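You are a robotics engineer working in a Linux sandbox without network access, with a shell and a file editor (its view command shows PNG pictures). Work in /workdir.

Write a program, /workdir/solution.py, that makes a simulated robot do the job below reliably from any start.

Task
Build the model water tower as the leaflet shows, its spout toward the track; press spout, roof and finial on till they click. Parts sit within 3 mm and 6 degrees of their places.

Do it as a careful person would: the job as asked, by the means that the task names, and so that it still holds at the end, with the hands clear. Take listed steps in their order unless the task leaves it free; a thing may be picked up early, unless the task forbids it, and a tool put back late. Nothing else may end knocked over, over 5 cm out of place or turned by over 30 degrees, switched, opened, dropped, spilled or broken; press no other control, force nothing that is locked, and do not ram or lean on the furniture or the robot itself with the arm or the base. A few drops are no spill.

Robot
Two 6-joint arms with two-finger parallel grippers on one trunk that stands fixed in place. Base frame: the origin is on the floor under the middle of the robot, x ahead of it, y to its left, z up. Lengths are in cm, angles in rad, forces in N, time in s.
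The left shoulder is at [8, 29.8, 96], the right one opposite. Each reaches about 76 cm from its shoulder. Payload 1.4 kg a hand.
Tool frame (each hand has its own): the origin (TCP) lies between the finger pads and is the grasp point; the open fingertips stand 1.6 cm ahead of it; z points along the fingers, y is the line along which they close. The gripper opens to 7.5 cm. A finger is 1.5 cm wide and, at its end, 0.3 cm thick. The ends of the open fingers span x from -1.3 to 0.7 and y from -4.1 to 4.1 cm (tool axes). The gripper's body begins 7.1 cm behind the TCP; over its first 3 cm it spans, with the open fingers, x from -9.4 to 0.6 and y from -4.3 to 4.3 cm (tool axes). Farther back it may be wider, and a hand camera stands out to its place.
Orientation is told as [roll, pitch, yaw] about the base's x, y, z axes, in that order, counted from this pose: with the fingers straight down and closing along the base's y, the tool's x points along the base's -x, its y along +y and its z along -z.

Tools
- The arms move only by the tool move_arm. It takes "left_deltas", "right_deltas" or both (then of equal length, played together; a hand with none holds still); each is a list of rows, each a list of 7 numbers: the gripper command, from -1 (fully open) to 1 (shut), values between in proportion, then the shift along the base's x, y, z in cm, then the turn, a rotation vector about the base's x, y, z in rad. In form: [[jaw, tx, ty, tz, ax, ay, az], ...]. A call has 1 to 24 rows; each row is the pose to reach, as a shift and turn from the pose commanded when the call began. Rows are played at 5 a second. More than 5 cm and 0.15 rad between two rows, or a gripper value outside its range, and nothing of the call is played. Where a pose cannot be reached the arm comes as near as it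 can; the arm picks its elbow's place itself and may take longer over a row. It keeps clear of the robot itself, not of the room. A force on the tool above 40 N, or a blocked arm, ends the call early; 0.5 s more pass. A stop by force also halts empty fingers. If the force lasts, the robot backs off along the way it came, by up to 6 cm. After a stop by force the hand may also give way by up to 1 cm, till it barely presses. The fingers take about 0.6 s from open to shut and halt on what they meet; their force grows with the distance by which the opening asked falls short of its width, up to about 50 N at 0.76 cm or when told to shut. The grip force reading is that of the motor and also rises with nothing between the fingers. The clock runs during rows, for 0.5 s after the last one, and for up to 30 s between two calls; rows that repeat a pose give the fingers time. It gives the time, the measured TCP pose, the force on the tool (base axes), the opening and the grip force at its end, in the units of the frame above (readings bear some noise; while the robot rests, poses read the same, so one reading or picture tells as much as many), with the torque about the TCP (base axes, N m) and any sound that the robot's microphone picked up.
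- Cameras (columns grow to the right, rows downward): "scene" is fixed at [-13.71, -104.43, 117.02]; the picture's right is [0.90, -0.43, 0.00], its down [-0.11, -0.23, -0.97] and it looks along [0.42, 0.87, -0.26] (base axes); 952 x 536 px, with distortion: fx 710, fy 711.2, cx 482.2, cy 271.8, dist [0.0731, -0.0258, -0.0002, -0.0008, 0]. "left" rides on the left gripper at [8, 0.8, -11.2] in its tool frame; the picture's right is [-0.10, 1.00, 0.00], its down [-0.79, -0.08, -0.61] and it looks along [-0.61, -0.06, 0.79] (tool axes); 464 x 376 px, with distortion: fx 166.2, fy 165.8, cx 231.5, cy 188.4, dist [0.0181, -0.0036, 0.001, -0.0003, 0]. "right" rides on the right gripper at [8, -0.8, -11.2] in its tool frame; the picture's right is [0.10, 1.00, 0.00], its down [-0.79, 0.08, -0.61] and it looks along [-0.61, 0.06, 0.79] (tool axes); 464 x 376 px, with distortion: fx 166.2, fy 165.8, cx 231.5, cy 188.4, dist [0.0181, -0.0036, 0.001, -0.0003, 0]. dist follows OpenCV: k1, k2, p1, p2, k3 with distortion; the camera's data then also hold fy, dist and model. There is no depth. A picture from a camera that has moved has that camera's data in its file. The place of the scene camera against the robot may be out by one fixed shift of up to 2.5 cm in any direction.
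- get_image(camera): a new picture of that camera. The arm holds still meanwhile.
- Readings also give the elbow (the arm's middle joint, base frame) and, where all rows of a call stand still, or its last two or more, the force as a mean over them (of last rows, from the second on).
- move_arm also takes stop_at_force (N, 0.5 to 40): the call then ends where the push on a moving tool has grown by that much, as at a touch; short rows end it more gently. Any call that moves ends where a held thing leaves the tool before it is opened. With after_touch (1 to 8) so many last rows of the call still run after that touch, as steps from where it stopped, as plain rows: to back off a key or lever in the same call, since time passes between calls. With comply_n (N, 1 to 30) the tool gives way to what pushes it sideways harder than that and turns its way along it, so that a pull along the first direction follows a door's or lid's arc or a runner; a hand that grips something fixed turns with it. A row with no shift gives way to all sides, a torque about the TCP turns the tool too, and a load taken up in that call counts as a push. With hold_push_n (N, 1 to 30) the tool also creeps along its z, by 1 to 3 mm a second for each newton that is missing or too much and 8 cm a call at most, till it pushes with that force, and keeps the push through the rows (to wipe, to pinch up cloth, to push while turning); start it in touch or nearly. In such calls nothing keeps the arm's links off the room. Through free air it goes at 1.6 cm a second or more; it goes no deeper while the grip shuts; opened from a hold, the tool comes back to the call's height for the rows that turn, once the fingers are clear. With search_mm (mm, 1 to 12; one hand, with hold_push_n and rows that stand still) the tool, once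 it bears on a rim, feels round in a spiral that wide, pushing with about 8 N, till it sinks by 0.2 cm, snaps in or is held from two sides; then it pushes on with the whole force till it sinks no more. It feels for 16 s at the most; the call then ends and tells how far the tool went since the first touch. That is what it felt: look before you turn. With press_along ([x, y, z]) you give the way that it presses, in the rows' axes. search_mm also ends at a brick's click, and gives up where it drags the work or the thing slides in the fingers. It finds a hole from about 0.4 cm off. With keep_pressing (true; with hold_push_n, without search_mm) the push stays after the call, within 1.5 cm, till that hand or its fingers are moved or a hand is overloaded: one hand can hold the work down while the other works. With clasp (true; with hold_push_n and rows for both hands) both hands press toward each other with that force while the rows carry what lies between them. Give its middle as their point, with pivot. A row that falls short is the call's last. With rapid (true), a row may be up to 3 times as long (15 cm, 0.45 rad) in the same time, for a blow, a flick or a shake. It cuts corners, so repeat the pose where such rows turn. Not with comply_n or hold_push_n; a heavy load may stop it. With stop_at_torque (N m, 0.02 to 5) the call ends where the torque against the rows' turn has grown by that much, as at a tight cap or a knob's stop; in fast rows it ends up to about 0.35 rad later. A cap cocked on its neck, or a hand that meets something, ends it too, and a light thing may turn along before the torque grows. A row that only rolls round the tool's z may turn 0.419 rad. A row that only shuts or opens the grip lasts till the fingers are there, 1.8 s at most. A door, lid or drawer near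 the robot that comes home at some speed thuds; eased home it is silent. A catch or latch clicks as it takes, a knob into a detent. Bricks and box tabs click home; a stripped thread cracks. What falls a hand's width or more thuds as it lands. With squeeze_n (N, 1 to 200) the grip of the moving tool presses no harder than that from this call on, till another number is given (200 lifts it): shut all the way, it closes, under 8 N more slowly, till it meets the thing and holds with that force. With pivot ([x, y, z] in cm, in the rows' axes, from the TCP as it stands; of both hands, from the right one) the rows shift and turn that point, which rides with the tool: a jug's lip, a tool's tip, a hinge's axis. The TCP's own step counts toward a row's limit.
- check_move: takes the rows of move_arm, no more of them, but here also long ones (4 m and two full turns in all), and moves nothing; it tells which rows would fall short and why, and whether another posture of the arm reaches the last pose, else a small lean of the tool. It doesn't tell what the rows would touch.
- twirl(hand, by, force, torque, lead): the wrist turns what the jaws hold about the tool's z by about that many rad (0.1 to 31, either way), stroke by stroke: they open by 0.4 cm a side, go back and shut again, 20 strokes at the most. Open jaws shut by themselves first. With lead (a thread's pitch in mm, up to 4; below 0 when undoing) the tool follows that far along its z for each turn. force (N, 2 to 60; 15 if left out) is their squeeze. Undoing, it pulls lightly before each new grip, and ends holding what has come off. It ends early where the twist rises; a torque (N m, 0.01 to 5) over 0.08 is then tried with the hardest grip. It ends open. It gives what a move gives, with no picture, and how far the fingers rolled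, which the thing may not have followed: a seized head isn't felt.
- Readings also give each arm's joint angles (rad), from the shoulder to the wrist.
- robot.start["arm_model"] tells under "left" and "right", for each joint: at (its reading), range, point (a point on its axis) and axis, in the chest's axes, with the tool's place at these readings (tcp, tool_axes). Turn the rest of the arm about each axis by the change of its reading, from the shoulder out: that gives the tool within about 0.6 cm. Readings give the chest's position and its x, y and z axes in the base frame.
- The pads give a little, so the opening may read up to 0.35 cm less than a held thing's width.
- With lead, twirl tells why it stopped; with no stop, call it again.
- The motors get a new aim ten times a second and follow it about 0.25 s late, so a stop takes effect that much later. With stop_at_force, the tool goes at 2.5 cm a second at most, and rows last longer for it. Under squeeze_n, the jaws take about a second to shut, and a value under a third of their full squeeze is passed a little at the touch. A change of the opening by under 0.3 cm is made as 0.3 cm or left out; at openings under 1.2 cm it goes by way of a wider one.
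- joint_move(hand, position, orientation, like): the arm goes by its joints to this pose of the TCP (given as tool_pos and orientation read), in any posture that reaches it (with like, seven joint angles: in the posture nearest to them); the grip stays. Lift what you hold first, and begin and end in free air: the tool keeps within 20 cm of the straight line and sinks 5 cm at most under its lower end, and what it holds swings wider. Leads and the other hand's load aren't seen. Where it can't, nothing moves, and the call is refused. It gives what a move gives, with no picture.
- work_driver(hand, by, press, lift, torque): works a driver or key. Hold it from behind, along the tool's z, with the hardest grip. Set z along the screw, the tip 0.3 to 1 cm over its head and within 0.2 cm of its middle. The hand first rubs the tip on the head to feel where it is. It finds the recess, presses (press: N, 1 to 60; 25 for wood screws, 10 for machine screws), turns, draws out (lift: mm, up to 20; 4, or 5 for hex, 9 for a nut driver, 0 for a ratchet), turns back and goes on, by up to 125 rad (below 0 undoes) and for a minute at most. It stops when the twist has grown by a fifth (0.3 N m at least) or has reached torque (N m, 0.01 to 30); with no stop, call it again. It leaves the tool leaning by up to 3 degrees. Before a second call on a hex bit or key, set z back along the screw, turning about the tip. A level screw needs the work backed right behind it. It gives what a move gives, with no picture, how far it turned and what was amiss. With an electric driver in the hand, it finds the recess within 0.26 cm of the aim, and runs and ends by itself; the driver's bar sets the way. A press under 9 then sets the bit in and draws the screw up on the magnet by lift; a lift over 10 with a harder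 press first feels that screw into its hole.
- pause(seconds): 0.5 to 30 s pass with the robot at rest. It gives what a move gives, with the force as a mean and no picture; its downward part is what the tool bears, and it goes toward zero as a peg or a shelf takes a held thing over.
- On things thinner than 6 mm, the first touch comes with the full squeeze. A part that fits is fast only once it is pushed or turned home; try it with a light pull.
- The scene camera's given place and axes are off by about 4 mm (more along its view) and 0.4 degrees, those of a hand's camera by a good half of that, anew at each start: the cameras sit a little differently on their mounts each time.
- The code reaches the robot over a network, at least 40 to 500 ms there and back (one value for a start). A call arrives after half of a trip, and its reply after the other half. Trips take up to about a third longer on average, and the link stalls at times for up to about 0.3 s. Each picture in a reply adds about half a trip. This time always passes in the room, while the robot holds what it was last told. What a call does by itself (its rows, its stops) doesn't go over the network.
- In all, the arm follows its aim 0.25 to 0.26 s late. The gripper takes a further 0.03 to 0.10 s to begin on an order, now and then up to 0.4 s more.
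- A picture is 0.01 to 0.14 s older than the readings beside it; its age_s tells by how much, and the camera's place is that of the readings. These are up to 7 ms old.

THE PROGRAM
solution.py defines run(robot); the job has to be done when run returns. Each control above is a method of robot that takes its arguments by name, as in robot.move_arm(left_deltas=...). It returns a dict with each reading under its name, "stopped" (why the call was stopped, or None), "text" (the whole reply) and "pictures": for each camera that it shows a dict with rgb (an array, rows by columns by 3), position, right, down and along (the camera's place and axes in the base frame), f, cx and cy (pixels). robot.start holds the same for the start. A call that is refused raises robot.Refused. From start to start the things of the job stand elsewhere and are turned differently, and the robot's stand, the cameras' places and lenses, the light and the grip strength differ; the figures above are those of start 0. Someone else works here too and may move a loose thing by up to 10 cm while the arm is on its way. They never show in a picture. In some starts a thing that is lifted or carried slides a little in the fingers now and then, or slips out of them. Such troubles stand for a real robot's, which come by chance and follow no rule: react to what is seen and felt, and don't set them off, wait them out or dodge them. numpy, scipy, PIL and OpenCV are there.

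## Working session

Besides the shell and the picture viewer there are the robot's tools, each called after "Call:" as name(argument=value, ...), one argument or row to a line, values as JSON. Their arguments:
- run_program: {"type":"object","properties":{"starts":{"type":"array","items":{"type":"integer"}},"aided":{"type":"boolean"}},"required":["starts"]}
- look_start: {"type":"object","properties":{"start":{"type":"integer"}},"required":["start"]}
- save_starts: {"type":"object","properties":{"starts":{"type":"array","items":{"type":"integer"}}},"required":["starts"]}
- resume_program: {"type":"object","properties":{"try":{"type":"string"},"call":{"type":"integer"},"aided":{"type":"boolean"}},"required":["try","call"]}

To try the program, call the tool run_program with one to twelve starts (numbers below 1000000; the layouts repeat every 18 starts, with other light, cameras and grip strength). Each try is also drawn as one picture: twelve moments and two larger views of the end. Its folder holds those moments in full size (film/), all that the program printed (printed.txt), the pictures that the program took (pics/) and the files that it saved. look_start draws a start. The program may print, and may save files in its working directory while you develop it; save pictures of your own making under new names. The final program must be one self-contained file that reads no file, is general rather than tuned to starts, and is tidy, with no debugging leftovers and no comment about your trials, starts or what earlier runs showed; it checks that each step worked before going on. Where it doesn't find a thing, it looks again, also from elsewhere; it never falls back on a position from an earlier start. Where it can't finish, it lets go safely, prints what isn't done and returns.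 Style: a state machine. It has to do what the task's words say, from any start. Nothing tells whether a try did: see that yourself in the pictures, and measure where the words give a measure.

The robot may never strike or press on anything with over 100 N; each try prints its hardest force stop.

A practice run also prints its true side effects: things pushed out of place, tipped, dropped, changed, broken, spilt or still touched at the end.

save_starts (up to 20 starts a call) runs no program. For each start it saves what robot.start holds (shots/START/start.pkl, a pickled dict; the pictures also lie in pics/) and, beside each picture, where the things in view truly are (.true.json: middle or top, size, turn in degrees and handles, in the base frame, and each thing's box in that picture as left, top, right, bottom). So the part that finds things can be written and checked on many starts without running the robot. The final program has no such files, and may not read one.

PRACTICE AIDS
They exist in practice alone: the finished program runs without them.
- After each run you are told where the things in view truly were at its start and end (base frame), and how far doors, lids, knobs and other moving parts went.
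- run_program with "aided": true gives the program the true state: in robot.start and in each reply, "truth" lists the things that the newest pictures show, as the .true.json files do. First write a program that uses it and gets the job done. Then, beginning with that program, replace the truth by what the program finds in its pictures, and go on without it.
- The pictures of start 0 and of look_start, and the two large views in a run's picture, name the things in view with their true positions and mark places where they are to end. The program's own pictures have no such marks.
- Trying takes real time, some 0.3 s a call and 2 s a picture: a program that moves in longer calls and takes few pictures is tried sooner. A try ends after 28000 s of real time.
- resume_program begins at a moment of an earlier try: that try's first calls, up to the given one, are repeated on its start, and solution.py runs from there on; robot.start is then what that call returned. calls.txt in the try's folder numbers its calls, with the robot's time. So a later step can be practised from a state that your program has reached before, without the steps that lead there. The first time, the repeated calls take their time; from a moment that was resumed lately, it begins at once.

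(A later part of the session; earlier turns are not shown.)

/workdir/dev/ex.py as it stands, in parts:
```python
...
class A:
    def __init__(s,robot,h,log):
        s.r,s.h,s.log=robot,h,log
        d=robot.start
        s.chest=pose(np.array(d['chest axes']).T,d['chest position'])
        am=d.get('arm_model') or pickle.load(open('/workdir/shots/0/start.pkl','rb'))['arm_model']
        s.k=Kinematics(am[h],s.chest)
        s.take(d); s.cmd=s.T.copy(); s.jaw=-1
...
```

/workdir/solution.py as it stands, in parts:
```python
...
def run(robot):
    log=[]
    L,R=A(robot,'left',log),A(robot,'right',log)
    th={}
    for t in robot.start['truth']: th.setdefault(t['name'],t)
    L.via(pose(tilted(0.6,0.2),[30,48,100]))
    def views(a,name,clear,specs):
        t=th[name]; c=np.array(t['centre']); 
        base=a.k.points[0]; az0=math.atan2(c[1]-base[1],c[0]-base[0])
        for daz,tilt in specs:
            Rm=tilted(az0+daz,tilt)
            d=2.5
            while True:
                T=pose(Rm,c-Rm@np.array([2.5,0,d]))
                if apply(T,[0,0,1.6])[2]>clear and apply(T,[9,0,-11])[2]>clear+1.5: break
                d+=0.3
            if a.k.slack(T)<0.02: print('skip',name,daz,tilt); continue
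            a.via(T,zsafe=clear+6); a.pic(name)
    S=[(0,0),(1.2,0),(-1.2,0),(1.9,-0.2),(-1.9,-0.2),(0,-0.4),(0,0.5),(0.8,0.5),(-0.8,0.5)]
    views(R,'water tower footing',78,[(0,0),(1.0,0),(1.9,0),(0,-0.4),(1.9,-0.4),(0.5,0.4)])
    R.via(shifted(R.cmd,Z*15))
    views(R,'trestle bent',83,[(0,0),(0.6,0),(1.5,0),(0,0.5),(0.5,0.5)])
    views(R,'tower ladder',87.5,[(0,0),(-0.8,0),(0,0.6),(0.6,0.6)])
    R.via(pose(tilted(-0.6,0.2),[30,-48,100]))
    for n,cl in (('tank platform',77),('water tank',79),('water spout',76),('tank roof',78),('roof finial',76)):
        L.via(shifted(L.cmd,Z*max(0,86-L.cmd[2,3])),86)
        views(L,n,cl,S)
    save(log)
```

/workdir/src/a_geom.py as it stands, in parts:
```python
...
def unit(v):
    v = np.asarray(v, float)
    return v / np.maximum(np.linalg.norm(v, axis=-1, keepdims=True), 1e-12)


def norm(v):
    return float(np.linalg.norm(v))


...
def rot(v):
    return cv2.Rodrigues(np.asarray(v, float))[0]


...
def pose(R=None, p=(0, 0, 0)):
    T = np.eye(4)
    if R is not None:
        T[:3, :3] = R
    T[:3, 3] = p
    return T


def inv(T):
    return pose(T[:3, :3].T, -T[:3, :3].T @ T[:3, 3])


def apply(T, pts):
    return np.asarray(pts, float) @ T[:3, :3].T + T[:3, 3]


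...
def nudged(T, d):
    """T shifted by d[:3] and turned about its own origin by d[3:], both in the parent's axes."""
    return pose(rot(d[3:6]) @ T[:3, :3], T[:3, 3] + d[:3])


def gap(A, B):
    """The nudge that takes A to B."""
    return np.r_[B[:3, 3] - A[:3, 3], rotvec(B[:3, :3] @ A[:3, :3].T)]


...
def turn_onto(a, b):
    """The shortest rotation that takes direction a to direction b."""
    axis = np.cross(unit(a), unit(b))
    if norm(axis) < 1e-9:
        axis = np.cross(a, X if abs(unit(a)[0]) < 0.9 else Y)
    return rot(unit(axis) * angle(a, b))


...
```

View /workdir/m.png

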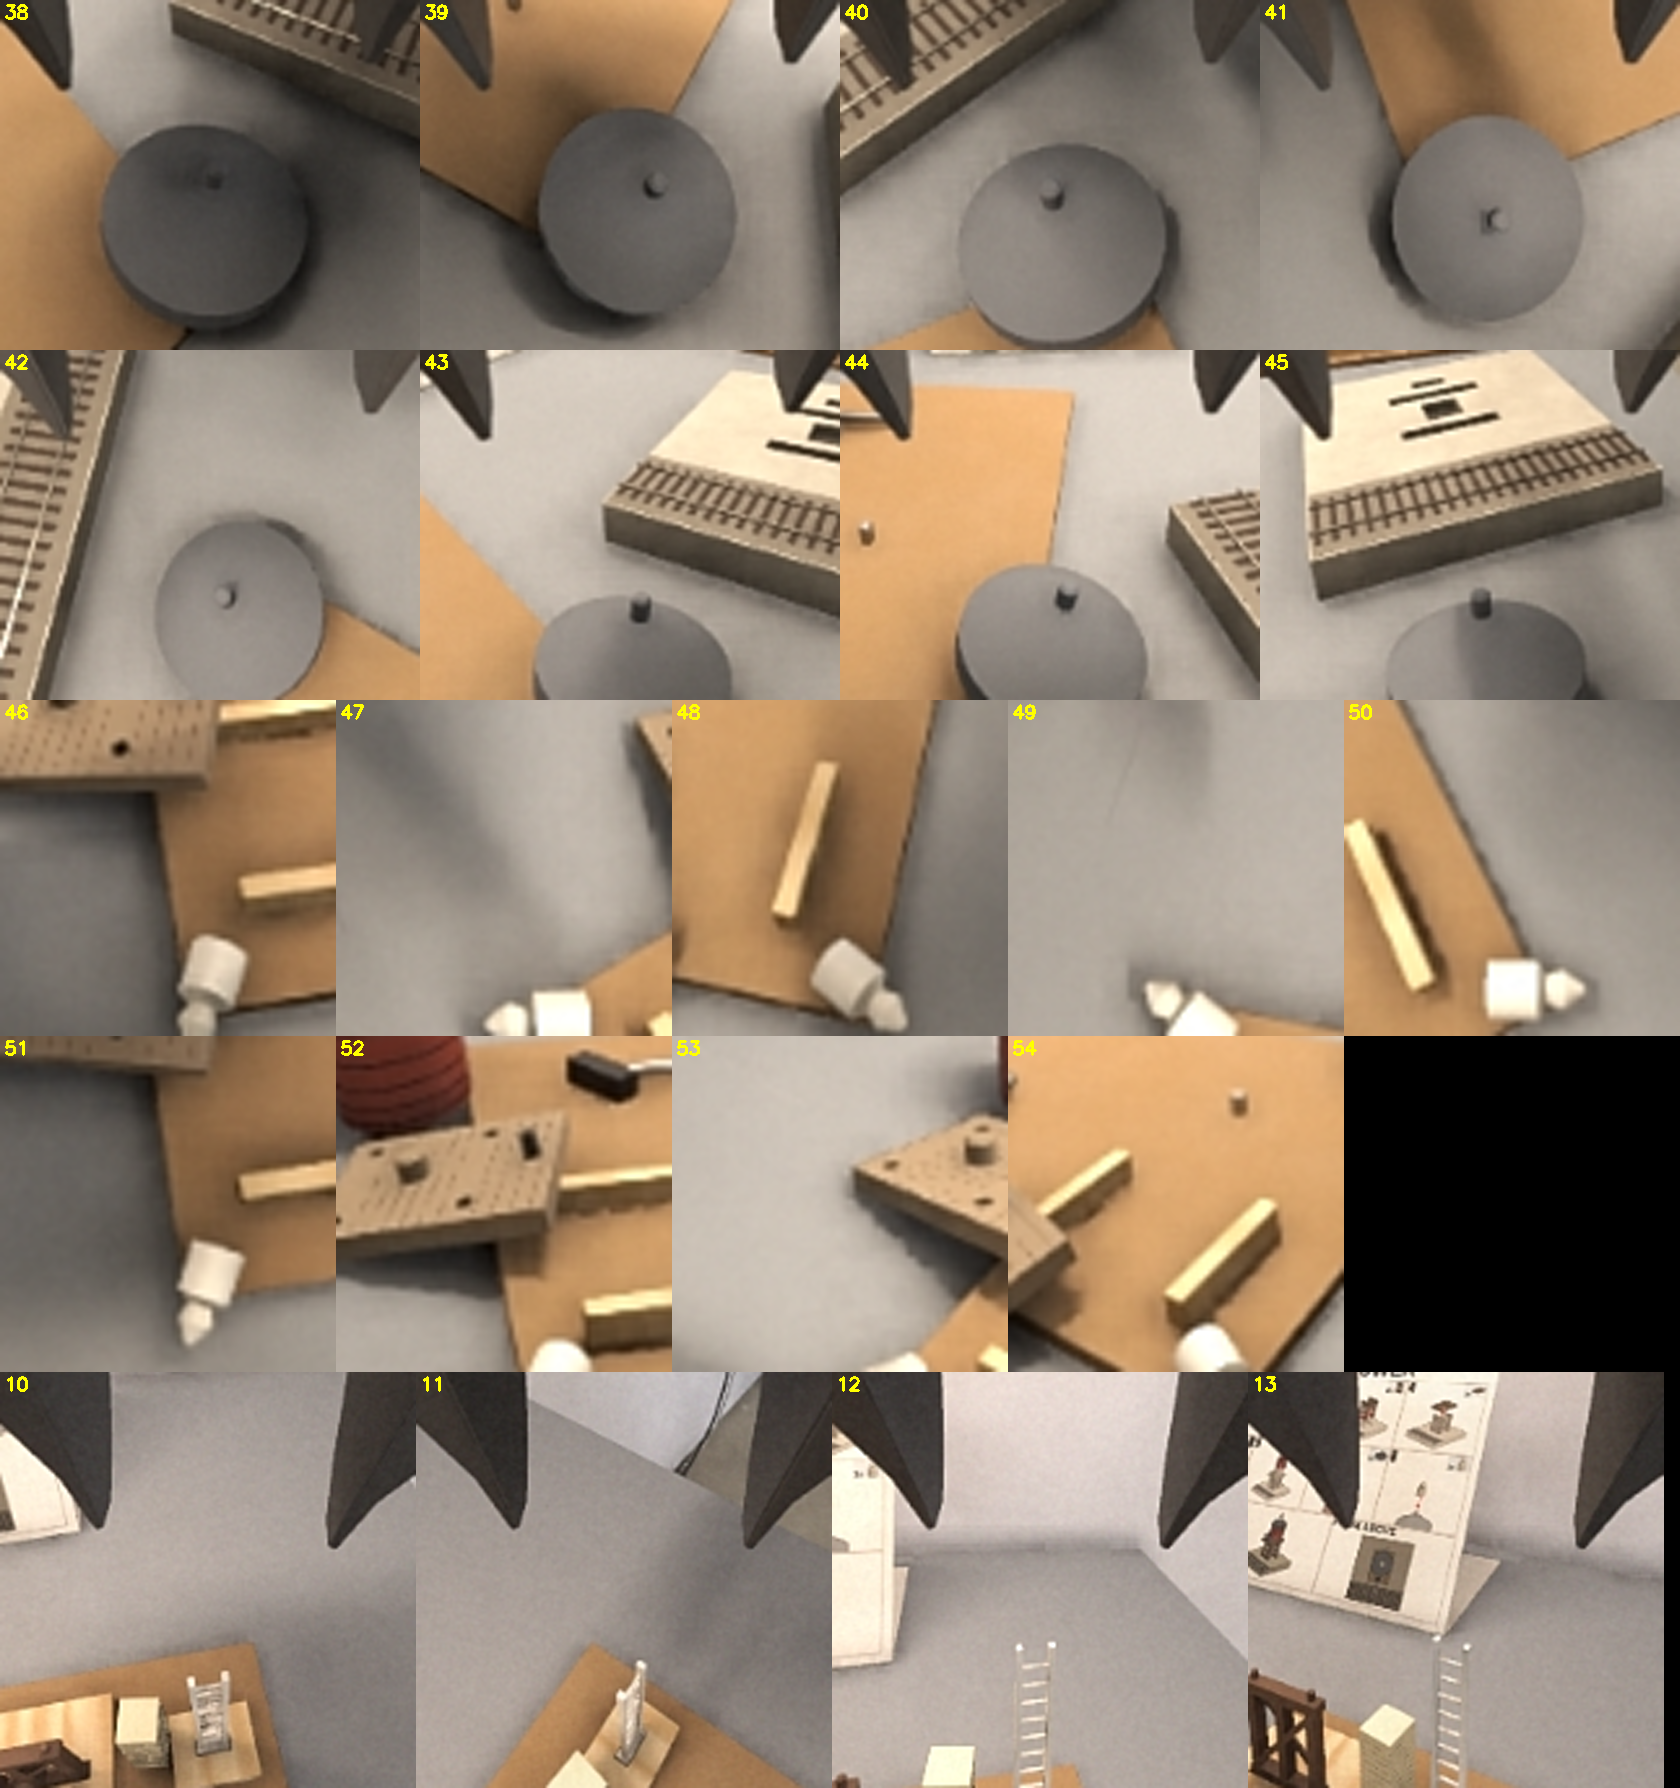

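```bash
cd /workdir; cat > src/b_shape.py <<'E'
from a_geom import *
from scipy.spatial import ConvexHull

# ----------------------------------------------------------------------------
# Shapes: unions of convex solids, with the edges that a camera can see
# ----------------------------------------------------------------------------
SIDES = 16


def ring(r, z, n=SIDES):
    a = np.arange(n) * 2 * np.pi / n
    return np.column_stack([r * np.cos(a), r * np.sin(a), np.full(n, float(z))])


def corners(lo, hi):
    return np.array([[x, y, z] for x in (lo[0], hi[0]) for y in (lo[1], hi[1]) for z in (lo[2], hi[2])], float)


class Shape:
    def __init__(self, step):
        self.step = step
        self.faces, self.colours, self.hulls, self.flanks = [], [], [], []
        self.points, self.tangents, self.weights = [np.zeros((0, 3))], [np.zeros((0, 3))], [np.zeros(0)]

    def line(self, a, b, weight=1.0):
        n = max(1, round(norm(b - a) / self.step))
        margin = min(0.1, 0.12 / norm(b - a))
        s = margin + (1 - 2 * margin) * (np.arange(n) + 0.5) / n
        self.points.append(a + np.outer(s, b - a))
        self.tangents.append(np.tile(unit(b - a), (n, 1)))
        self.weights.append(np.full(n, weight))

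    def circle(self, r, z, T, weight=1.0):
        p = ring(r, z, max(8, round(2 * np.pi * r / self.step)))
        self.points.append(apply(T, p))
        self.tangents.append(unit(np.cross(Z, p)) @ T[:3, :3].T)
        self.weights.append(np.full(len(p), weight))

    def solid(self, vertices, colour, weight=1.0):
        hull = ConvexHull(vertices)
        planes = hull.equations
        self.faces.append(planes[np.unique(planes.round(3) + 0.0, axis=0, return_index=True)[1]])
        self.colours.append(colour)
        self.hulls.append(np.asarray(vertices, float)[hull.vertices])
        for i, others in enumerate(hull.neighbors if weight else []):
            for j in others[others > i]:
                if planes[i, :3] @ planes[j, :3] < 0.95:
                    self.line(*hull.points[np.intersect1d(hull.simplices[i], hull.simplices[j])], weight)
        return self

    def box(self, x, y, z, colour, weight=1.0):
        """A box; each span is a pair, or a width about zero."""
        spans = [s if np.ndim(s) else (-s / 2, s / 2) for s in (x, y, z)]
        return self.solid(corners(*zip(*spans)), colour, weight)

    def lathe(self, profile, colour, T=np.eye(4), weight=1.0, rims=True):
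        """A convex body of revolution about T's z axis from (radius, height) pairs."""
        self.solid(apply(T, np.vstack([ring(r, z) for r, z in profile])), colour, 0)
        if weight:
            self.flanks += [(T, a, b, weight) for a, b in zip(profile, profile[1:])]
            for r, z in profile:
                if rims and r > 0.15:
                    self.circle(r, z, T, weight)
        return self

    def rod(self, a, b, r, colour, weight=1.0):
        a, b = np.array(a, float), np.array(b, float)
        return self.lathe([(r, 0), (r, norm(b - a))], colour, pose(turn_onto(Z, b - a), a), weight, False)

    def patch(self, outline, colour, weight=1.0):
        """A level area of another colour: a print, or the dark mouth of a pocket."""
        outline = np.array(outline, float)
        self.solid(np.vstack([outline + 0.004 * Z, outline - 0.02 * Z]), colour, 0)
        for a, b in zip(outline, np.roll(outline, 1, axis=0)):
            self.line(a, b, weight)
        return self

    def pocket(self, x, y, z, wide, long, colour, weight=1.0):
        return self.patch([[x + i * wide / 2, y + j * long / 2, z] for i, j in ((-1, -1), (1, -1), (1, 1), (-1, 1))],
                          colour, weight)

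    def bore(self, x, y, z, r, colour, weight=1.0):
        T = pose(None, [x, y, z])
        self.solid(apply(T, np.vstack([ring(r, -0.004), ring(r, 0.004)])), colour, 0)
        self.circle(r, 0, T, weight)
        return self

    def done(self):
        self.points, self.tangents = np.vstack(self.points), np.vstack(self.tangents)
        self.weights = np.concatenate(self.weights)
        self.planes = np.vstack(self.faces)
        self.owner = np.repeat(np.arange(len(self.faces)), [len(f) for f in self.faces])
        self.first = np.searchsorted(self.owner, np.arange(len(self.faces)))
        self.colours = np.array(self.colours, float)
        self.vertices = np.vstack(self.hulls)
        self.low, self.high = self.vertices.min(0), self.vertices.max(0)
        self.centre = (self.low + self.high) / 2
        self.radius = float(np.linalg.norm(self.vertices - self.centre, axis=1).max())
        return self

    def outline(self, eye):
        """Edge points, their tangents and weights, with the flanks of round solids as seen from eye."""
        points, tangents, weights = [self.points], [self.tangents], [self.weights]
        for T, (r0, z0), (r1, z1), weight in self.flanks:
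            e = (eye - T[:3, 3]) @ T[:3, :3]
            c = (r0 + (r1 - r0) * (e[2] - z0) / (z1 - z0)) / max(math.hypot(e[0], e[1]), 1e-6)
            if abs(c) < 0.97:
                n = max(1, round(math.hypot(z1 - z0, r1 - r0) / self.step))
                for side in (-1, 1):
                    phi = math.atan2(e[1], e[0]) + side * math.acos(c)
                    a, b = (apply(T, [r * math.cos(phi), r * math.sin(phi), z]) for r, z in ((r0, z0), (r1, z1)))
                    points.append(a + np.outer((np.arange(n) + 0.5) / n, b - a))
                    tangents.append(np.tile(unit(b - a), (n, 1)))
                    weights.append(np.full(n, weight))
        return np.vstack(points), np.vstack(tangents), np.concatenate(weights)

    def cast(self, T, eye, rays, grow=0.0):
        """Where unit rays from eye first meet the shape at the pose T: distance, colour and normal."""
        depth, colour, normal = np.full(len(rays), np.inf), np.zeros((len(rays), 3)), np.zeros((len(rays), 3))
        to = apply(T, self.centre) - eye
        ahead, reach = rays @ to, self.radius + 2 * grow
        near = np.flatnonzero((to @ to - ahead ** 2 < reach ** 2) & (ahead > -reach))
        if len(near):
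            normals = self.planes[:, :3] @ T[:3, :3].T
            height = normals @ (eye - T[:3, 3]) + self.planes[:, 3] - grow
            slope = (normals @ rays[near].T).astype(np.float32)
            slope[np.abs(slope) < 1e-7] = 1e-7
            t = -height[:, None].astype(np.float32) / slope
            enter = np.where(slope < 0, t, -np.inf)
            t_in = np.maximum.reduceat(enter, self.first)
            t_out = np.minimum.reduceat(np.where(slope > 0, t, np.inf), self.first)
            t_in[(t_in > t_out) | (t_in < 0)] = np.inf
            which = t_in.argmin(0)
            depth[near], colour[near] = t_in.min(0), self.colours[which]
            normal[near] = normals[np.where(self.owner[:, None] == which, enter, -np.inf).argmax(0)]
        return depth, colour, normal

    def distance(self, T, points):
        """A lower bound of each point's distance from the shape at the pose T; below zero inside."""
        local = (points - T[:3, 3]) @ T[:3, :3]
        d = np.linalg.norm(np.maximum(np.maximum(self.low - local, local - self.high), 0), axis=1)
        near = np.flatnonzero(d < 3.0)
        if len(near):
            height = self.planes[:, :3] @ local[near].T + self.planes[:, 3:]
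            inner = np.maximum.reduceat(height, self.first).min(0)
            d[near] = np.where(d[near] > 0, np.maximum(d[near], inner), inner)
        return d
E
cat > src/c_view.py <<'E'
from b_shape import *

# ----------------------------------------------------------------------------
# Pictures, and the fit of a shape's edges to them
# ----------------------------------------------------------------------------
TABLE_Z = 72.0
TABLE_GREY = np.array([150.0, 150.0, 150.0])


def lookup(image, uv, how=cv2.INTER_LINEAR):
    flat = uv.reshape(-1, 2).astype(np.float32)
    grid = np.pad(flat, ((0, -len(flat) % 256 or 256), (0, 0))).reshape(-1, 256, 2)
    out = cv2.remap(image, grid, None, how, borderMode=cv2.BORDER_REPLICATE)
    return out.reshape((-1,) + image.shape[2:])[:len(flat)].reshape(uv.shape[:-1] + image.shape[2:])


class View:
    """One picture with its lens. T is the camera's pose; its axes are right, down and along."""

    def __init__(self, picture):
        self.rgb = np.asarray(picture["rgb"], np.float32)[..., :3]
        self.size = np.array(self.rgb.shape[1::-1])
        self.focal = np.array([picture["f"], picture.get("fy", picture["f"])], float)
        self.middle = np.array([picture["cx"], picture["cy"]], float)
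        self.dist = np.array(picture.get("dist", np.zeros(5)), float)
        u, _, vt = np.linalg.svd(np.column_stack([picture[k] for k in ("right", "down", "along")]))
        self.T = pose(u @ vt, picture["position"])
        self.smooth = cv2.GaussianBlur(self.rgb, (0, 0), 0.5)
        self.du = cv2.Scharr(self.smooth, -1, 1, 0) / 32
        self.dv = cv2.Scharr(self.smooth, -1, 0, 1) / 32
        self.grain = max(0.35, 1.1 * float(np.median(np.abs(self.du.mean(2)))))

    def bend(self, xy):
        k1, k2, p1, p2, k3 = self.dist
        x, y = xy[..., 0], xy[..., 1]
        r2 = np.minimum(x * x + y * y, 5.0)
        k = 1 + r2 * (k1 + r2 * (k2 + r2 * k3))
        return np.stack([x * k + 2 * p1 * x * y + p2 * (r2 + 2 * x * x),
                         y * k + 2 * p2 * x * y + p1 * (r2 + 2 * y * y)], -1)

    def project(self, points):
        c = (points - self.T[:3, 3]) @ self.T[:3, :3]
        depth = np.maximum(c[..., 2:], 0.05)
        return self.bend(np.clip(c[..., :2] / depth, -9, 9)) * self.focal + self.middle

    def rays(self, uv):
        goal = (np.asarray(uv, float) - self.middle) / self.focal
        xy = goal.copy()
        for _ in range(4):
            xy += goal - self.bend(xy)
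        return unit(np.concatenate([xy, np.ones(xy.shape[:-1] + (1,))], -1)) @ self.T[:3, :3].T

    def on_level(self, uv, z):
        rays = self.rays(uv)
        return self.T[:3, 3] + rays * ((z - self.T[2, 3]) / np.minimum(rays[..., 2:], -1e-3))

    def inside(self, uv, border=3):
        return ((uv > border) & (uv < self.size - 1 - border)).all(-1)

    def pixel_rates(self, points, normals):
        """How many pixels each point's picture moves along its 2-D normal for a shift of 1 cm."""
        uv = self.project(points)
        return np.stack([((self.project(points + 0.01 * a) - uv) * normals).sum(-1) for a in (X, Y, Z)], -1) / 0.01


def cast_scene(scene, eye, rays):
    """The first hit of each ray among (shape, pose) pairs, the table or the walls."""
    down = rays[:, 2] < -0.25
    depth = np.where(down, (TABLE_Z - 0.6 - eye[2]) / np.minimum(rays[:, 2], -0.25), 500.0)
    colour = np.where(down[:, None], TABLE_GREY, np.nan)
    normal = np.tile(Z, (len(rays), 1))
    for shape, T in scene:
        d, c, n = shape.cast(T, eye, rays)
        first = d < depth
        depth[first], colour[first], normal[first] = d[first], c[first], n[first]
    return depth, colour, normal


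def shaded(colour, normal):
    return colour * (0.62 + 0.38 * np.maximum(normal[:, 2:], -0.4))


class Edges:
    """The edges of a shape that a view should show, with the step in colour expected across each."""

    def __init__(self, view, shape, T, scene=(), blockers=()):
        eye = view.T[:3, 3]
        local, tangents, weights = shape.outline(apply(inv(T), eye))
        points = apply(T, local)
        uv = view.project(points)
        along = (view.project(points + 0.02 * tangents @ T[:3, :3].T) - uv) / 0.02
        reach = np.linalg.norm(points - eye, axis=1)
        spacing = np.linalg.norm(along, axis=1)
        keep = view.inside(uv) & (spacing > 0.2 * view.focal[0] / reach) & (reach > 2.5)
        rays = unit(points - eye)
        slack = 0.06 + 0.004 * reach
        keep[keep] = shape.cast(T, eye, rays[keep])[0] > (reach - slack)[keep]
        self.possible = float((weights * np.minimum(1, spacing * shape.step / 2.5))[keep].sum())
        for other, at in scene:
            keep[keep] = other.cast(at, eye, rays[keep])[0] > (reach - slack - 0.1)[keep]
        for other, at, grow in blockers:
            keep[keep] = other.cast(at, eye, rays[keep], grow)[0] > (reach - slack - 1.6 * grow)[keep]
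        normals = unit(along[keep] @ [[0, 1], [-1, 0]])
        everything = [(shape, T)] + list(scene) + [b[:2] for b in blockers]
        sides = np.vstack([uv[keep] + 0.7 * normals, uv[keep] - 0.7 * normals])
        depth, colour, facing = cast_scene(everything, eye, view.rays(sides))
        n = len(normals)
        lit = shaded(colour, facing)
        step, level = lit[:n] - lit[n:], (lit[:n] + lit[n:]).mean(1) / 2
        same = (colour[:n] == colour[n:]).all(1)
        crease = (facing[:n] * facing[n:]).sum(1) < 0.8
        real = ~same | crease | (np.abs(depth[:n] - depth[n:]) > 1.0)
        strength = np.nan_to_num(np.linalg.norm(step, axis=1) / (1.73 * level))
        self.sure = np.clip((strength - 0.2) / 0.25, 0, 1)[real] * np.where(same, 0.8, 1.0)[real]
        self.step = unit(np.nan_to_num(step))[real]
        hue = np.nan_to_num(unit(colour[:n]) - unit(colour[n:]))[real]
        self.hue = unit(hue) * np.clip(np.linalg.norm(hue, axis=1, keepdims=True) / 0.12 - 0.3, 0, 1)
        self.local, self.uv, self.normals = local[keep][real], uv[keep][real], normals[real]
        self.weights = ((weights * np.minimum(1, spacing * shape.step / 2.5))[keep] * np.where(same, 0.4, 1.0))[real]
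        self.view, self.shape = view, shape

    def response(self, uv):
        """How much the picture looks like each edge at the pixels uv (edge by candidate by 2), in grey levels."""
        view, n = self.view, self.normals[:, None]
        du, dv = lookup(view.du, uv, cv2.INTER_CUBIC), lookup(view.dv, uv, cv2.INTER_CUBIC)
        across = du * n[..., :1] + dv * n[..., 1:]
        askew = np.linalg.norm(dv * n[..., :1] - du * n[..., 1:], axis=-1)
        size = np.linalg.norm(across, axis=-1)
        signed = (across * self.step[:, None]).sum(-1)
        tone = unit(lookup(view.smooth, uv))
        tint = ((across - tone * (across * tone).sum(-1, keepdims=True)) * self.hue[:, None]).sum(-1)
        sure = self.sure[:, None]
        value = sure * np.maximum(signed, 0.15 * size) + (1 - sure) * size + 1.5 * tint
        return np.maximum(value, 0) * size ** 2 / (size ** 2 + 2 * askew ** 2 + 1e-6) / 1.73

    def profiles(self, T, span):
        """Along each edge's normal: the offsets, the response there, and the offsets' rates for a nudge of T."""
        points = apply(T, self.local)
        uv = self.view.project(points)
        offsets = np.arange(-span, span + 0.01, 0.5)
        where = uv[:, None] + offsets[:, None] * self.normals[:, None]
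        response = self.response(where) * self.view.inside(where, 1)
        rates = self.view.pixel_rates(points, self.normals)
        return offsets, response, np.hstack([rates, np.cross(points - T[:3, 3], rates)])

    def peaks(self, offsets, response):
        """The response's summits: their offsets (to a fraction of a pixel) and how clear each is (0 to 1)."""
        left, mid, right = response[:, :-2], response[:, 1:-1], response[:, 2:]
        top = (mid >= left) & (mid > right)
        fine = offsets[1:-1] + 0.25 * (left - right) / np.minimum(left + right - 2 * mid, -1e-6) * top
        clear = mid ** 2 / (mid ** 2 + (3.0 * self.view.grain + 1.0) ** 2)
        return fine, top * clear * np.sqrt(mid / (response.max(1, keepdims=True) + 1e-6)) ** 0.5


def search_pose(edges, T, cov, rng, tries=1500):
    """The pose within the spread cov whose edges agree best with the picture, by sampling and narrowing."""
    root = np.linalg.cholesky(cov + 1e-12 * np.eye(6))
    rates = edges.profiles(T, 1)[2] @ root
    spread = float(np.percentile(np.linalg.norm(rates, axis=1), 80))
    if spread < 0.7:
        return T
    offsets, response, _ = edges.profiles(T, min(30, math.ceil(3 * spread + 2)))
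    clear = edges.peaks(offsets, response)[1].astype(np.float32)
    pick = rng.permutation(len(clear))[:250]
    clear, rates, weights = clear[pick], rates[pick], edges.weights[pick] / edges.weights[pick].sum()
    rows, best = np.arange(len(pick))[:, None], rng.normal(size=(tries, 6)) * 1.2
    best[0] = 0
    width = max(0.7, spread / 4)
    while True:
        reach = int(4 * width) + 1
        kernel = np.exp(-0.5 * (np.arange(-reach, reach + 1) / (2 * width)) ** 2)
        padded = np.pad(clear, ((0, 0), (reach, reach)))
        table = np.max([k * padded[:, i:i + clear.shape[1]] for i, k in enumerate(kernel)], axis=0)
        table = np.pad(table - table.mean(1, keepdims=True), ((0, 0), (1, 1)))
        step = np.linalg.cholesky(np.linalg.inv(np.eye(6) * 2 + (rates.T * weights) @ rates * 3 / width ** 2))
        for _ in range(3):
            index = np.clip(np.rint((rates @ best.T - offsets[0]) * 2).astype(int), 0, table.shape[1] - 1)
            score = weights @ table[rows, index] - 0.004 * (best ** 2).sum(1)
            elite = best[np.argsort(-score)[:tries // 12]]
            best = np.vstack([elite] + [elite + rng.normal(size=elite.shape) @ step.T for _ in range(7)])
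        if width <= 0.7:
            return nudged(T, root @ best[0])
        width = max(0.7, width / 1.8)


class Fit:
    """A shape's pose fitted to one view, starting from the pose prior with the spread cov.

    info and pull give the picture's own evidence about a nudge d of T: 0.5 d' info d - pull' d is its cost.
    match is the share of the visible edges that were found, seen the share of the edges that nothing hides.
    """

    def __init__(self, view, shape, prior, cov, scene, blockers, rng, start=None):
        self.T, self.match, self.seen, self.count = prior if start is None else start, 0.0, 0.0, 0.0
        edges = Edges(view, shape, self.T, scene, blockers)
        if len(edges.uv) < 8:
            return
        if start is None:
            self.T = search_pose(edges, prior, cov, rng)
        hold = np.linalg.inv(cov + 1e-12 * np.eye(6))
        for widths in ((1.5, 1.0), (0.8, 0.6, 0.5, 0.5)):
            if np.abs(view.project(apply(self.T, edges.local)) - edges.uv).max() > 0.7:
                edges = Edges(view, shape, self.T, scene, blockers)
            if len(edges.uv) < 8:
                return
            offsets, response, rates = edges.profiles(self.T, 4)
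            fine, clear = edges.peaks(offsets, response)
            rows, d, away = np.arange(len(fine)), np.zeros(6), gap(prior, self.T)
            for width in np.repeat(widths, 2):
                trust = clear / (1 + ((fine - (rates @ d)[:, None]) / width) ** 2 / 2) ** 2
                chosen = trust.argmax(1)
                found, w = fine[rows, chosen], trust[rows, chosen] * edges.weights / 0.4 ** 2
                self.info = (rates.T * w) @ rates
                d = np.linalg.solve(self.info + hold, rates.T @ (w * found) - hold @ away)
            self.T, self.miss = nudged(self.T, d), found - rates @ d
        self.pull = rates.T @ (w * self.miss)
        self.edges, self.trust = edges, trust[rows, chosen]
        self.count = float(edges.weights.sum())
        self.match = float(edges.weights @ self.trust) / self.count
        self.seen = self.count / max(edges.possible, 1e-6)
        self.surprise = float(gap(prior, self.T) @ hold @ gap(prior, self.T))
E
cat > dev/rect.py <<'E'
import sys,pickle; sys.path.insert(0,'/workdir/src')
from c_view import *
log=pickle.load(open('/workdir/runs/005_start4/log.pkl','rb'))
# picture 3: crop 72,20,392,260, rotated 180, x2
def unc(p): return np.array([391-(p[0]+.5)/2+.5,259-(p[1]-480+.5)/2+.5])
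v=View(log[3]['pic'])
uv=np.array([unc(p) for p in [(346,592),(510,757),(316,965),(166,740)]])
obj=np.array([[7.5,-8,0],[-7.5,-8,0],[-7.5,8,0],[7.5,8,0]],float)
K=np.array([[v.focal[0],0,v.middle[0]],[0,v.focal[1],v.middle[1]],[0,0,1]])
ok,r,t=cv2.solvePnP(obj,uv,K,v.dist,flags=cv2.SOLVEPNP_IPPE)
Tco=pose(rot(r.ravel()),t.ravel()); print(v.T@Tco)
v.T=inv(Tco); print(v.project(obj)-uv)
g=np.stack(np.meshgrid(np.arange(-9,9,0.02),np.arange(9,-9,-0.02),[0]),-1)[:,:,0]
im=cv2.remap(v.rgb,v.project(g).astype(np.float32),None,cv2.INTER_CUBIC)
for i in range(19):
    cv2.line(im,(i*50,0),(i*50,900),(0,255,255),1);cv2.line(im,(0,i*50),(900,i*50),(0,255,255),1)
cv2.imwrite('/workdir/m.png',im[...,::-1])
E
python3 dev/rect.py
```

```text
[[-9.70416988e-01  2.28856197e-01  7.69136604e-02  3.17145477e+01]
 [-2.36362095e-01 -9.65491564e-01 -1.09357216e-01 -8.91247621e+00]
 [ 4.92324136e-02 -1.24301574e-01  9.91022345e-01  7.40727443e+01]
 [ 0.00000000e+00  0.00000000e+00  0.00000000e+00  1.00000000e+00]]
[[ 1.20693044  1.72461653]
 [-1.99484271 -2.29766989]
 [ 1.49814132  2.65439424]
 [-0.77886228 -1.9703503 ]][ WARN:0@0.368] global loadsave.cpp:1063 imwrite_ Unsupported depth image for selected encoder is fallbacked to CV_8U.
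```

View /workdir/m.png

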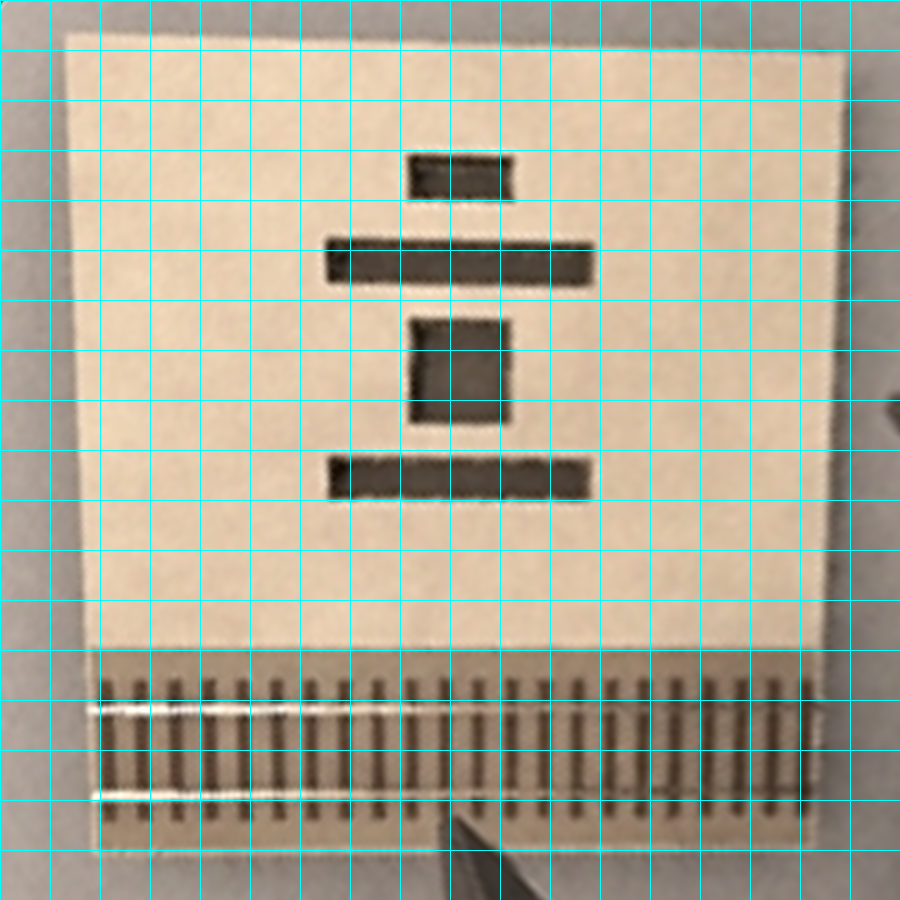

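```bash
cd /workdir; cat > dev/pparts.py <<'E'
"""parametric parts for measuring"""
import sys; sys.path.insert(0,'/workdir/src')
from c_view import *
P=dict(
 f_y0=-9.5,f_slot=2.2,f_sw=5.3,f_st=0.95,f_pk=2.1,f_lad=3.85,f_lw=2.1,f_lt=0.95,f_bal=-5.5,f_w=15.,f_l=16.,f_h=2.,
 r_w=19.,r_l=22.,r_h=0.6,
 a_x0=-8.6,a_x1=-0.4,a_y=9.0,a_h=1.6,a_bx0=3.0,a_bx1=8.0,a_by0=2.8,a_by1=7.2,
 t_x0=-9.,t_x1=-3.,t_y0=-8.,t_y1=-2.,t_w=0.6,t_h=1.6,t_px=3.,t_py=-5.,
 c_w=2.,c_h=6.9,
 b_w=5.2,b_t=0.8,b_sill=1.0,b_cap=6.3,b_top=6.9,b_h=7.6,b_px=2.15,b_pr=0.2,b_post=2.15,b_pw=0.6,b_pt=0.6,b_mw=0.6,b_dw=0.25,b_dt=0.25,b_dz0=1.2,b_dz1=6.1,
 p_w=5.8,p_y0=-4.8,p_y1=2.9,p_t=0.8,p_hx=2.15,p_hy=2.2,p_hr=0.27,p_br=0.5,p_bh=1.55,p_gy=-4.0,p_gw=0.45,p_gl=0.45,p_gh=1.7,
 k_r=2.72,k_h=5.0,k_ri=2.38,k_z0=0.6,k_dz=1.1,
 o_r=2.95,o_pr=2.35,o_z0=0.7,o_z1=1.3,o_z2=2.8,o_nr=0.28,o_h=3.5,o_cr=0.35,
 n_r=0.65,n_z1=1.2,n_r2=0.28,n_z2=1.25,n_r3=0.42,n_z3=1.75,n_h=2.3,n_r4=0.05,
 s_w=1.2,s_l=1.2,s_h=2.9,s_z0=1.3,s_y1=-3.3,s_z1=3.0,s_y2=-3.45,s_z2=2.4,s_r=0.2,
 l_w=2.0,l_t=0.8,l_f=1.0,l_h=12.8,l_x=0.75,l_rw=0.25,l_rt=0.3,l_z0=1.8,l_dz=1.0,l_rr=0.07,
 g_x0=0.6,g_x1=-0.1,g_tz=1.6,g_tt=0.3,
)
import json,os
if os.path.exists('/workdir/dev/P.json'): P.update(json.load(open('/workdir/dev/P.json')))
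CONCRETE,DARK,BALLAST=(205,195,170),(55,52,45),(140,125,105)
BOARD,PINE,BROWN,CREAM,DECK=(200,150,95),(240,205,145),(80,52,42),(235,225,180),(165,135,100)
RED,SLATE,WHITE,BLACK,STEEL=(165,65,55),(110,112,120),(245,240,230),(48,46,48),(205,205,205)
def mk(name,p,k=1.0):
    class O: pass
    o=O(); o.__dict__.update(p); p=o
    if name=='footing':
        s=Shape(0.3*k).box(p.f_w,(p.f_y0,p.f_y0+p.f_l),(-p.f_h,0),CONCRETE)
        s.pocket(0,(p.f_y0+p.f_bal)/2+0.05,0,p.f_w-0.1,p.f_bal-p.f_y0-0.1,BALLAST,0).line(np.array([-7.4,p.f_bal,0]),np.array([7.4,p.f_bal,0]))
        for y,w,l in ((-p.f_slot,p.f_sw,p.f_st),(p.f_slot,p.f_sw,p.f_st),(0,p.f_pk,p.f_pk),(p.f_lad,p.f_lw,p.f_lt)): s.pocket(0,y,0,w,l,DARK)
    elif name=='trestle rack':
        s=Shape(0.6*k).box(p.r_w,p.r_l,(0,p.r_h),BOARD).box((p.a_x0,p.a_x1),2*p.a_y,(p.r_h,p.a_h),PINE).box((p.a_bx0,p.a_bx1),(p.a_by0,p.a_by1),(p.r_h,p.a_h),PINE)
    elif name=='tank rack':
        s=Shape(0.6*k).box(p.r_w,p.r_l,(0,p.r_h),BOARD)
        for y in (p.t_y0,p.t_y1): s.box((p.t_x0,p.t_x1),(y-p.t_w/2,y+p.t_w/2),(p.r_h,p.t_h),PINE)
    elif name=='casing':
        s=Shape(0.25*k).box(p.c_w,p.c_w,(0,p.c_h),CREAM)
    elif name=='bent':
        s=Shape(0.25*k).box(p.b_w,p.b_t,(0,p.b_sill),BROWN).box(p.b_w,p.b_t,(p.b_cap,p.b_top),BROWN)
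        s.box(p.b_mw,p.b_pt,(p.b_sill,p.b_cap),BROWN)
        for i in (-1,1):
            s.box((i*p.b_post-p.b_pw/2,i*p.b_post+p.b_pw/2),p.b_pt,(p.b_sill,p.b_cap),BROWN)
            s.lathe([(p.b_pr,p.b_top),(p.b_pr,p.b_h)],BROWN,pose(None,[i*p.b_px,0,0]))
            s.rod([i*p.b_post,0,p.b_dz0],[-i*p.b_post,0,p.b_dz1],p.b_dw/2,BROWN,0.5)
    elif name=='platform':
        s=Shape(0.25*k).box(p.p_w,(p.p_y0,p.p_y1),(0,p.p_t),DECK).lathe([(p.p_br,p.p_t),(p.p_br,p.p_bh)],DECK)
        s.box(p.p_gw,(p.p_gy-p.p_gl/2,p.p_gy+p.p_gl/2),(p.p_t,p.p_gh),BLACK)
        for i in (-1,1):
            for j in (-1,1): s.bore(i*p.p_hx,j*p.p_hy,p.p_t,p.p_hr,DARK)
    elif name=='tank':
        s=Shape(0.25*k).lathe([(p.k_r,0),(p.k_r,p.k_h)],RED).bore(0,0,p.k_h,p.k_ri,(80,32,28))
    elif name=='roof':
        s=Shape(0.25*k).lathe([(p.o_pr,0),(p.o_pr,p.o_z0)],SLATE).lathe([(p.o_r,p.o_z0),(p.o_r,p.o_z1),(p.o_cr,p.o_z2)],SLATE).lathe([(p.o_nr,p.o_z2),(p.o_nr,p.o_h)],SLATE)
    elif name=='finial':
        s=Shape(0.15*k).lathe([(p.n_r,0),(p.n_r,p.n_z1)],WHITE).lathe([(p.n_r2,p.n_z1),(p.n_r3,p.n_z3),(p.n_r4,p.n_h)],WHITE,rims=False)
    elif name=='spout':
        s=Shape(0.2*k).box(p.s_w,p.s_l,(0,p.s_h),BLACK).rod([0,-p.s_l/2+.1,p.s_z0],[0,p.s_y1,p.s_z1],p.s_r,STEEL,0.5).rod([0,p.s_y1,p.s_z1],[0,p.s_y2,p.s_z2],p.s_r,STEEL,0.5)
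    elif name=='ladder':
        s=Shape(0.3*k).box(p.l_w,p.l_t,(0,p.l_f),STEEL)
        for i in (-1,1): s.box((i*p.l_x-p.l_rw/2,i*p.l_x+p.l_rw/2),p.l_rt,(p.l_f,p.l_h),STEEL)
        z=p.l_z0
        for i in range(11): s.rod([-p.l_x,0,z+i*p.l_dz],[p.l_x,0,z+i*p.l_dz],p.l_rr,STEEL,0.5)
    return s.done()
TRUE={'water tower footing':'footing','trestle parts rack':'trestle rack','tank parts rack':'tank rack','frost casing':'casing','trestle bent':'bent','tank platform':'platform','water tank':'tank','tank roof':'roof','roof finial':'finial','water spout':'spout','tower ladder':'ladder'}
def draw(view,items,sc=3,box=None,fits=()):
    """items: (shape,T)"""
    im=cv2.resize(view.rgb.astype(np.uint8),None,fx=sc,fy=sc,interpolation=cv2.INTER_CUBIC)
    for i,(s,T) in enumerate(items):
        e=Edges(view,s,T,[x for j,x in enumerate(items) if j!=i])
        for uv in e.uv: cv2.circle(im,tuple(int(v) for v in np.rint((uv+.5)*sc*16-8)),16,(0,255,255),-1,cv2.LINE_AA,4)
    for f in fits:
        if not hasattr(f,'edges'): continue
        for uv,t in zip(view.project(apply(f.T,f.edges.local)),f.trust): cv2.circle(im,tuple(int(v) for v in np.rint((uv+.5)*sc*16-8)),16,(0,255,0) if t>0.5 else (255,255,0) if t>.2 else (255,0,255),-1,cv2.LINE_AA,4)
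    if box is not None: im=im[int(box[1]*sc):int(box[3]*sc),int(box[0]*sc):int(box[2]*sc)]
    return im
def sheet(ims,cols,name='/workdir/m.png'):
    h,w=max(i.shape[0] for i in ims),max(i.shape[1] for i in ims)
    ims=[np.pad(i,((0,h-i.shape[0]),(0,w-i.shape[1]),(0,0))) for i in ims]
    while len(ims)%cols: ims.append(ims[0]*0)
    cv2.imwrite(name,np.vstack([np.hstack(ims[i:i+cols]) for i in range(0,len(ims),cols)])[...,::-1].astype(np.uint8))
def flip(im,text=''):
    im=np.ascontiguousarray(im[::-1,::-1]); cv2.putText(im,str(text),(4,18),0,0.6,(255,255,0),2); return im
np.set_printoptions(precision=3,suppress=True,linewidth=200)
E
cat > dev/t1.py <<'E'
from pparts import *
import pickle,time
log=pickle.load(open('/workdir/runs/005_start4/log.pkl','rb'))
F=mk('footing',P); T0=pose(rot(Z*np.radians(-167)),[31.5,-9.4,74])@pose(None,[0,1.5,0])
rng=np.random.default_rng(0); ims=[]
for i in [0,1,2,3,4,6,7,9,39,40,42,43,45]:
    e=log[i]; v=View(e['pic'])
    # camera error about the tcp
    r=T0[:3,3]-e['T'][:3,3]; A=np.eye(6); A[:3,3:]=-np.cross(np.eye(3),r).T*-1
    cov=A@np.diag([.6,.6,.6,.06,.06,.06])**2@A.T
    t=time.time(); f=Fit(v,F,T0,cov,[],[],rng)
    C=T0@inv(f.T)  # correction of the camera
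    Ttrue=C@e['T']
    g=gap(e['T'],Ttrue); R=e['T'][:3,:3]
    print(i,e['hand'],'%.2f %.2f %.2fs'%(f.match,f.seen,time.time()-t),g[:3],np.degrees(g[3:]),'tool:',g[:3]@R,np.degrees(g[3:]@R),e['q'])
    ims.append(flip(draw(v,[],1.5,[0,0,464,260],[f]),i))
sheet(ims[:9],3)
E
cd dev; python3 t1.py
```

```text
0 right 0.56 1.00 0.06s [-0.108  0.743  0.078] [-4.876 -0.647 -0.258] tool: [-0.382  0.647 -0.074] [4.207 2.549 0.251] [0.679 0.653 1.707 0.778 1.567 0.002]
1 right 0.49 1.00 0.06s [-0.138 -0.096 -0.02 ] [-0.475  0.584 -0.092] tool: [0.081 0.147 0.02 ] [-0.631  0.411  0.091] [ 0.838  0.574  1.843  0.726  1.573 -0.84 ]
2 right 0.52 1.00 0.05s [-0.114  0.225  0.027] [-6.085 -0.354 -0.572] tool: [-0.216 -0.128 -0.027] [-4.94   3.569  0.579] [ 0.892  0.4    2.124  0.618  1.571 -1.682]
3 right 0.67 1.00 0.05s [-0.195  0.486 -0.264] [-5.029 -1.095 -0.356] tool: [-0.484 -0.31   0.114] [-3.606  3.622 -0.702] [ 1.119  0.372  2.072  0.756  1.878 -1.45 ]
4 right 0.53 0.95 0.05s [-0.102  0.047 -0.072] [-0.065  0.879 -0.174] tool: [0.029 0.111 0.068] [-0.617  0.382  0.529] [ 0.583  0.157  2.269  0.312  1.29  -0.55 ]
6 right 0.62 0.93 0.05s [ 0.365 -0.261 -0.277] [ 1.701  1.678 -0.1  ] tool: [-0.113 -0.432  0.282] [-2.349  0.328  0.31 ] [ 0.112  0.208  1.944  0.922  1.513 -0.525]
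7 right 0.69 0.92 0.04s [-0.061 -0.37  -0.267] [ 1.212  1.133 -0.008] tool: [0.393 0.044 0.235] [-1.166 -1.177  0.085] [ 0.215  0.094  2.073  0.974  1.482 -1.326]
9 right 0.68 0.88 0.05s [ 0.341 -0.06  -0.22 ] [1.455 1.719 0.376] tool: [-0.096 -0.232  0.324] [-1.982  0.714  0.881] [-0.15  -0.276  2.485  0.468  1.196 -0.606]
39 left 0.54 0.88 0.04s [-0.158  0.609  0.126] [-3.738  0.171 -0.615] tool: [-0.114  0.622 -0.11 ] [3.318 1.718 0.65 ] [0.618 0.611 1.78  0.77  1.587 1.054]
40 left 0.41 0.97 0.04s [-0.353 -0.727  0.174] [-2.065 -1.341  1.088] tool: [-0.806 -0.045 -0.176] [-2.024 -1.369 -1.129] [ 0.96   0.583  1.831  0.703  1.587 -1.   ]
42 left 0.58 0.95 0.04s [-0.518 -0.406 -0.567] [-4.907 -0.818  0.674] tool: [-0.746  0.102  0.434] [-4.498 -1.51  -1.639] [ 1.114  0.377  2.054  0.681  1.768 -1.55 ]
43 left 0.59 0.91 0.04s [-0.435 -0.365  0.689] [-1.556 -1.66   0.155] tool: [-0.277 -0.555 -0.642] [-0.091 -2.274 -0.159] [0.792 0.206 2.285 0.15  1.599 0.028]
45 left 0.61 1.00 0.04s [-0.035 -0.485  0.51 ] [-1.47  -1.446  0.108] tool: [-0.668 -0.041 -0.221] [-1.302 -1.503  0.558] [ 0.7    0.269  2.182  0.342  1.215 -0.787]
```

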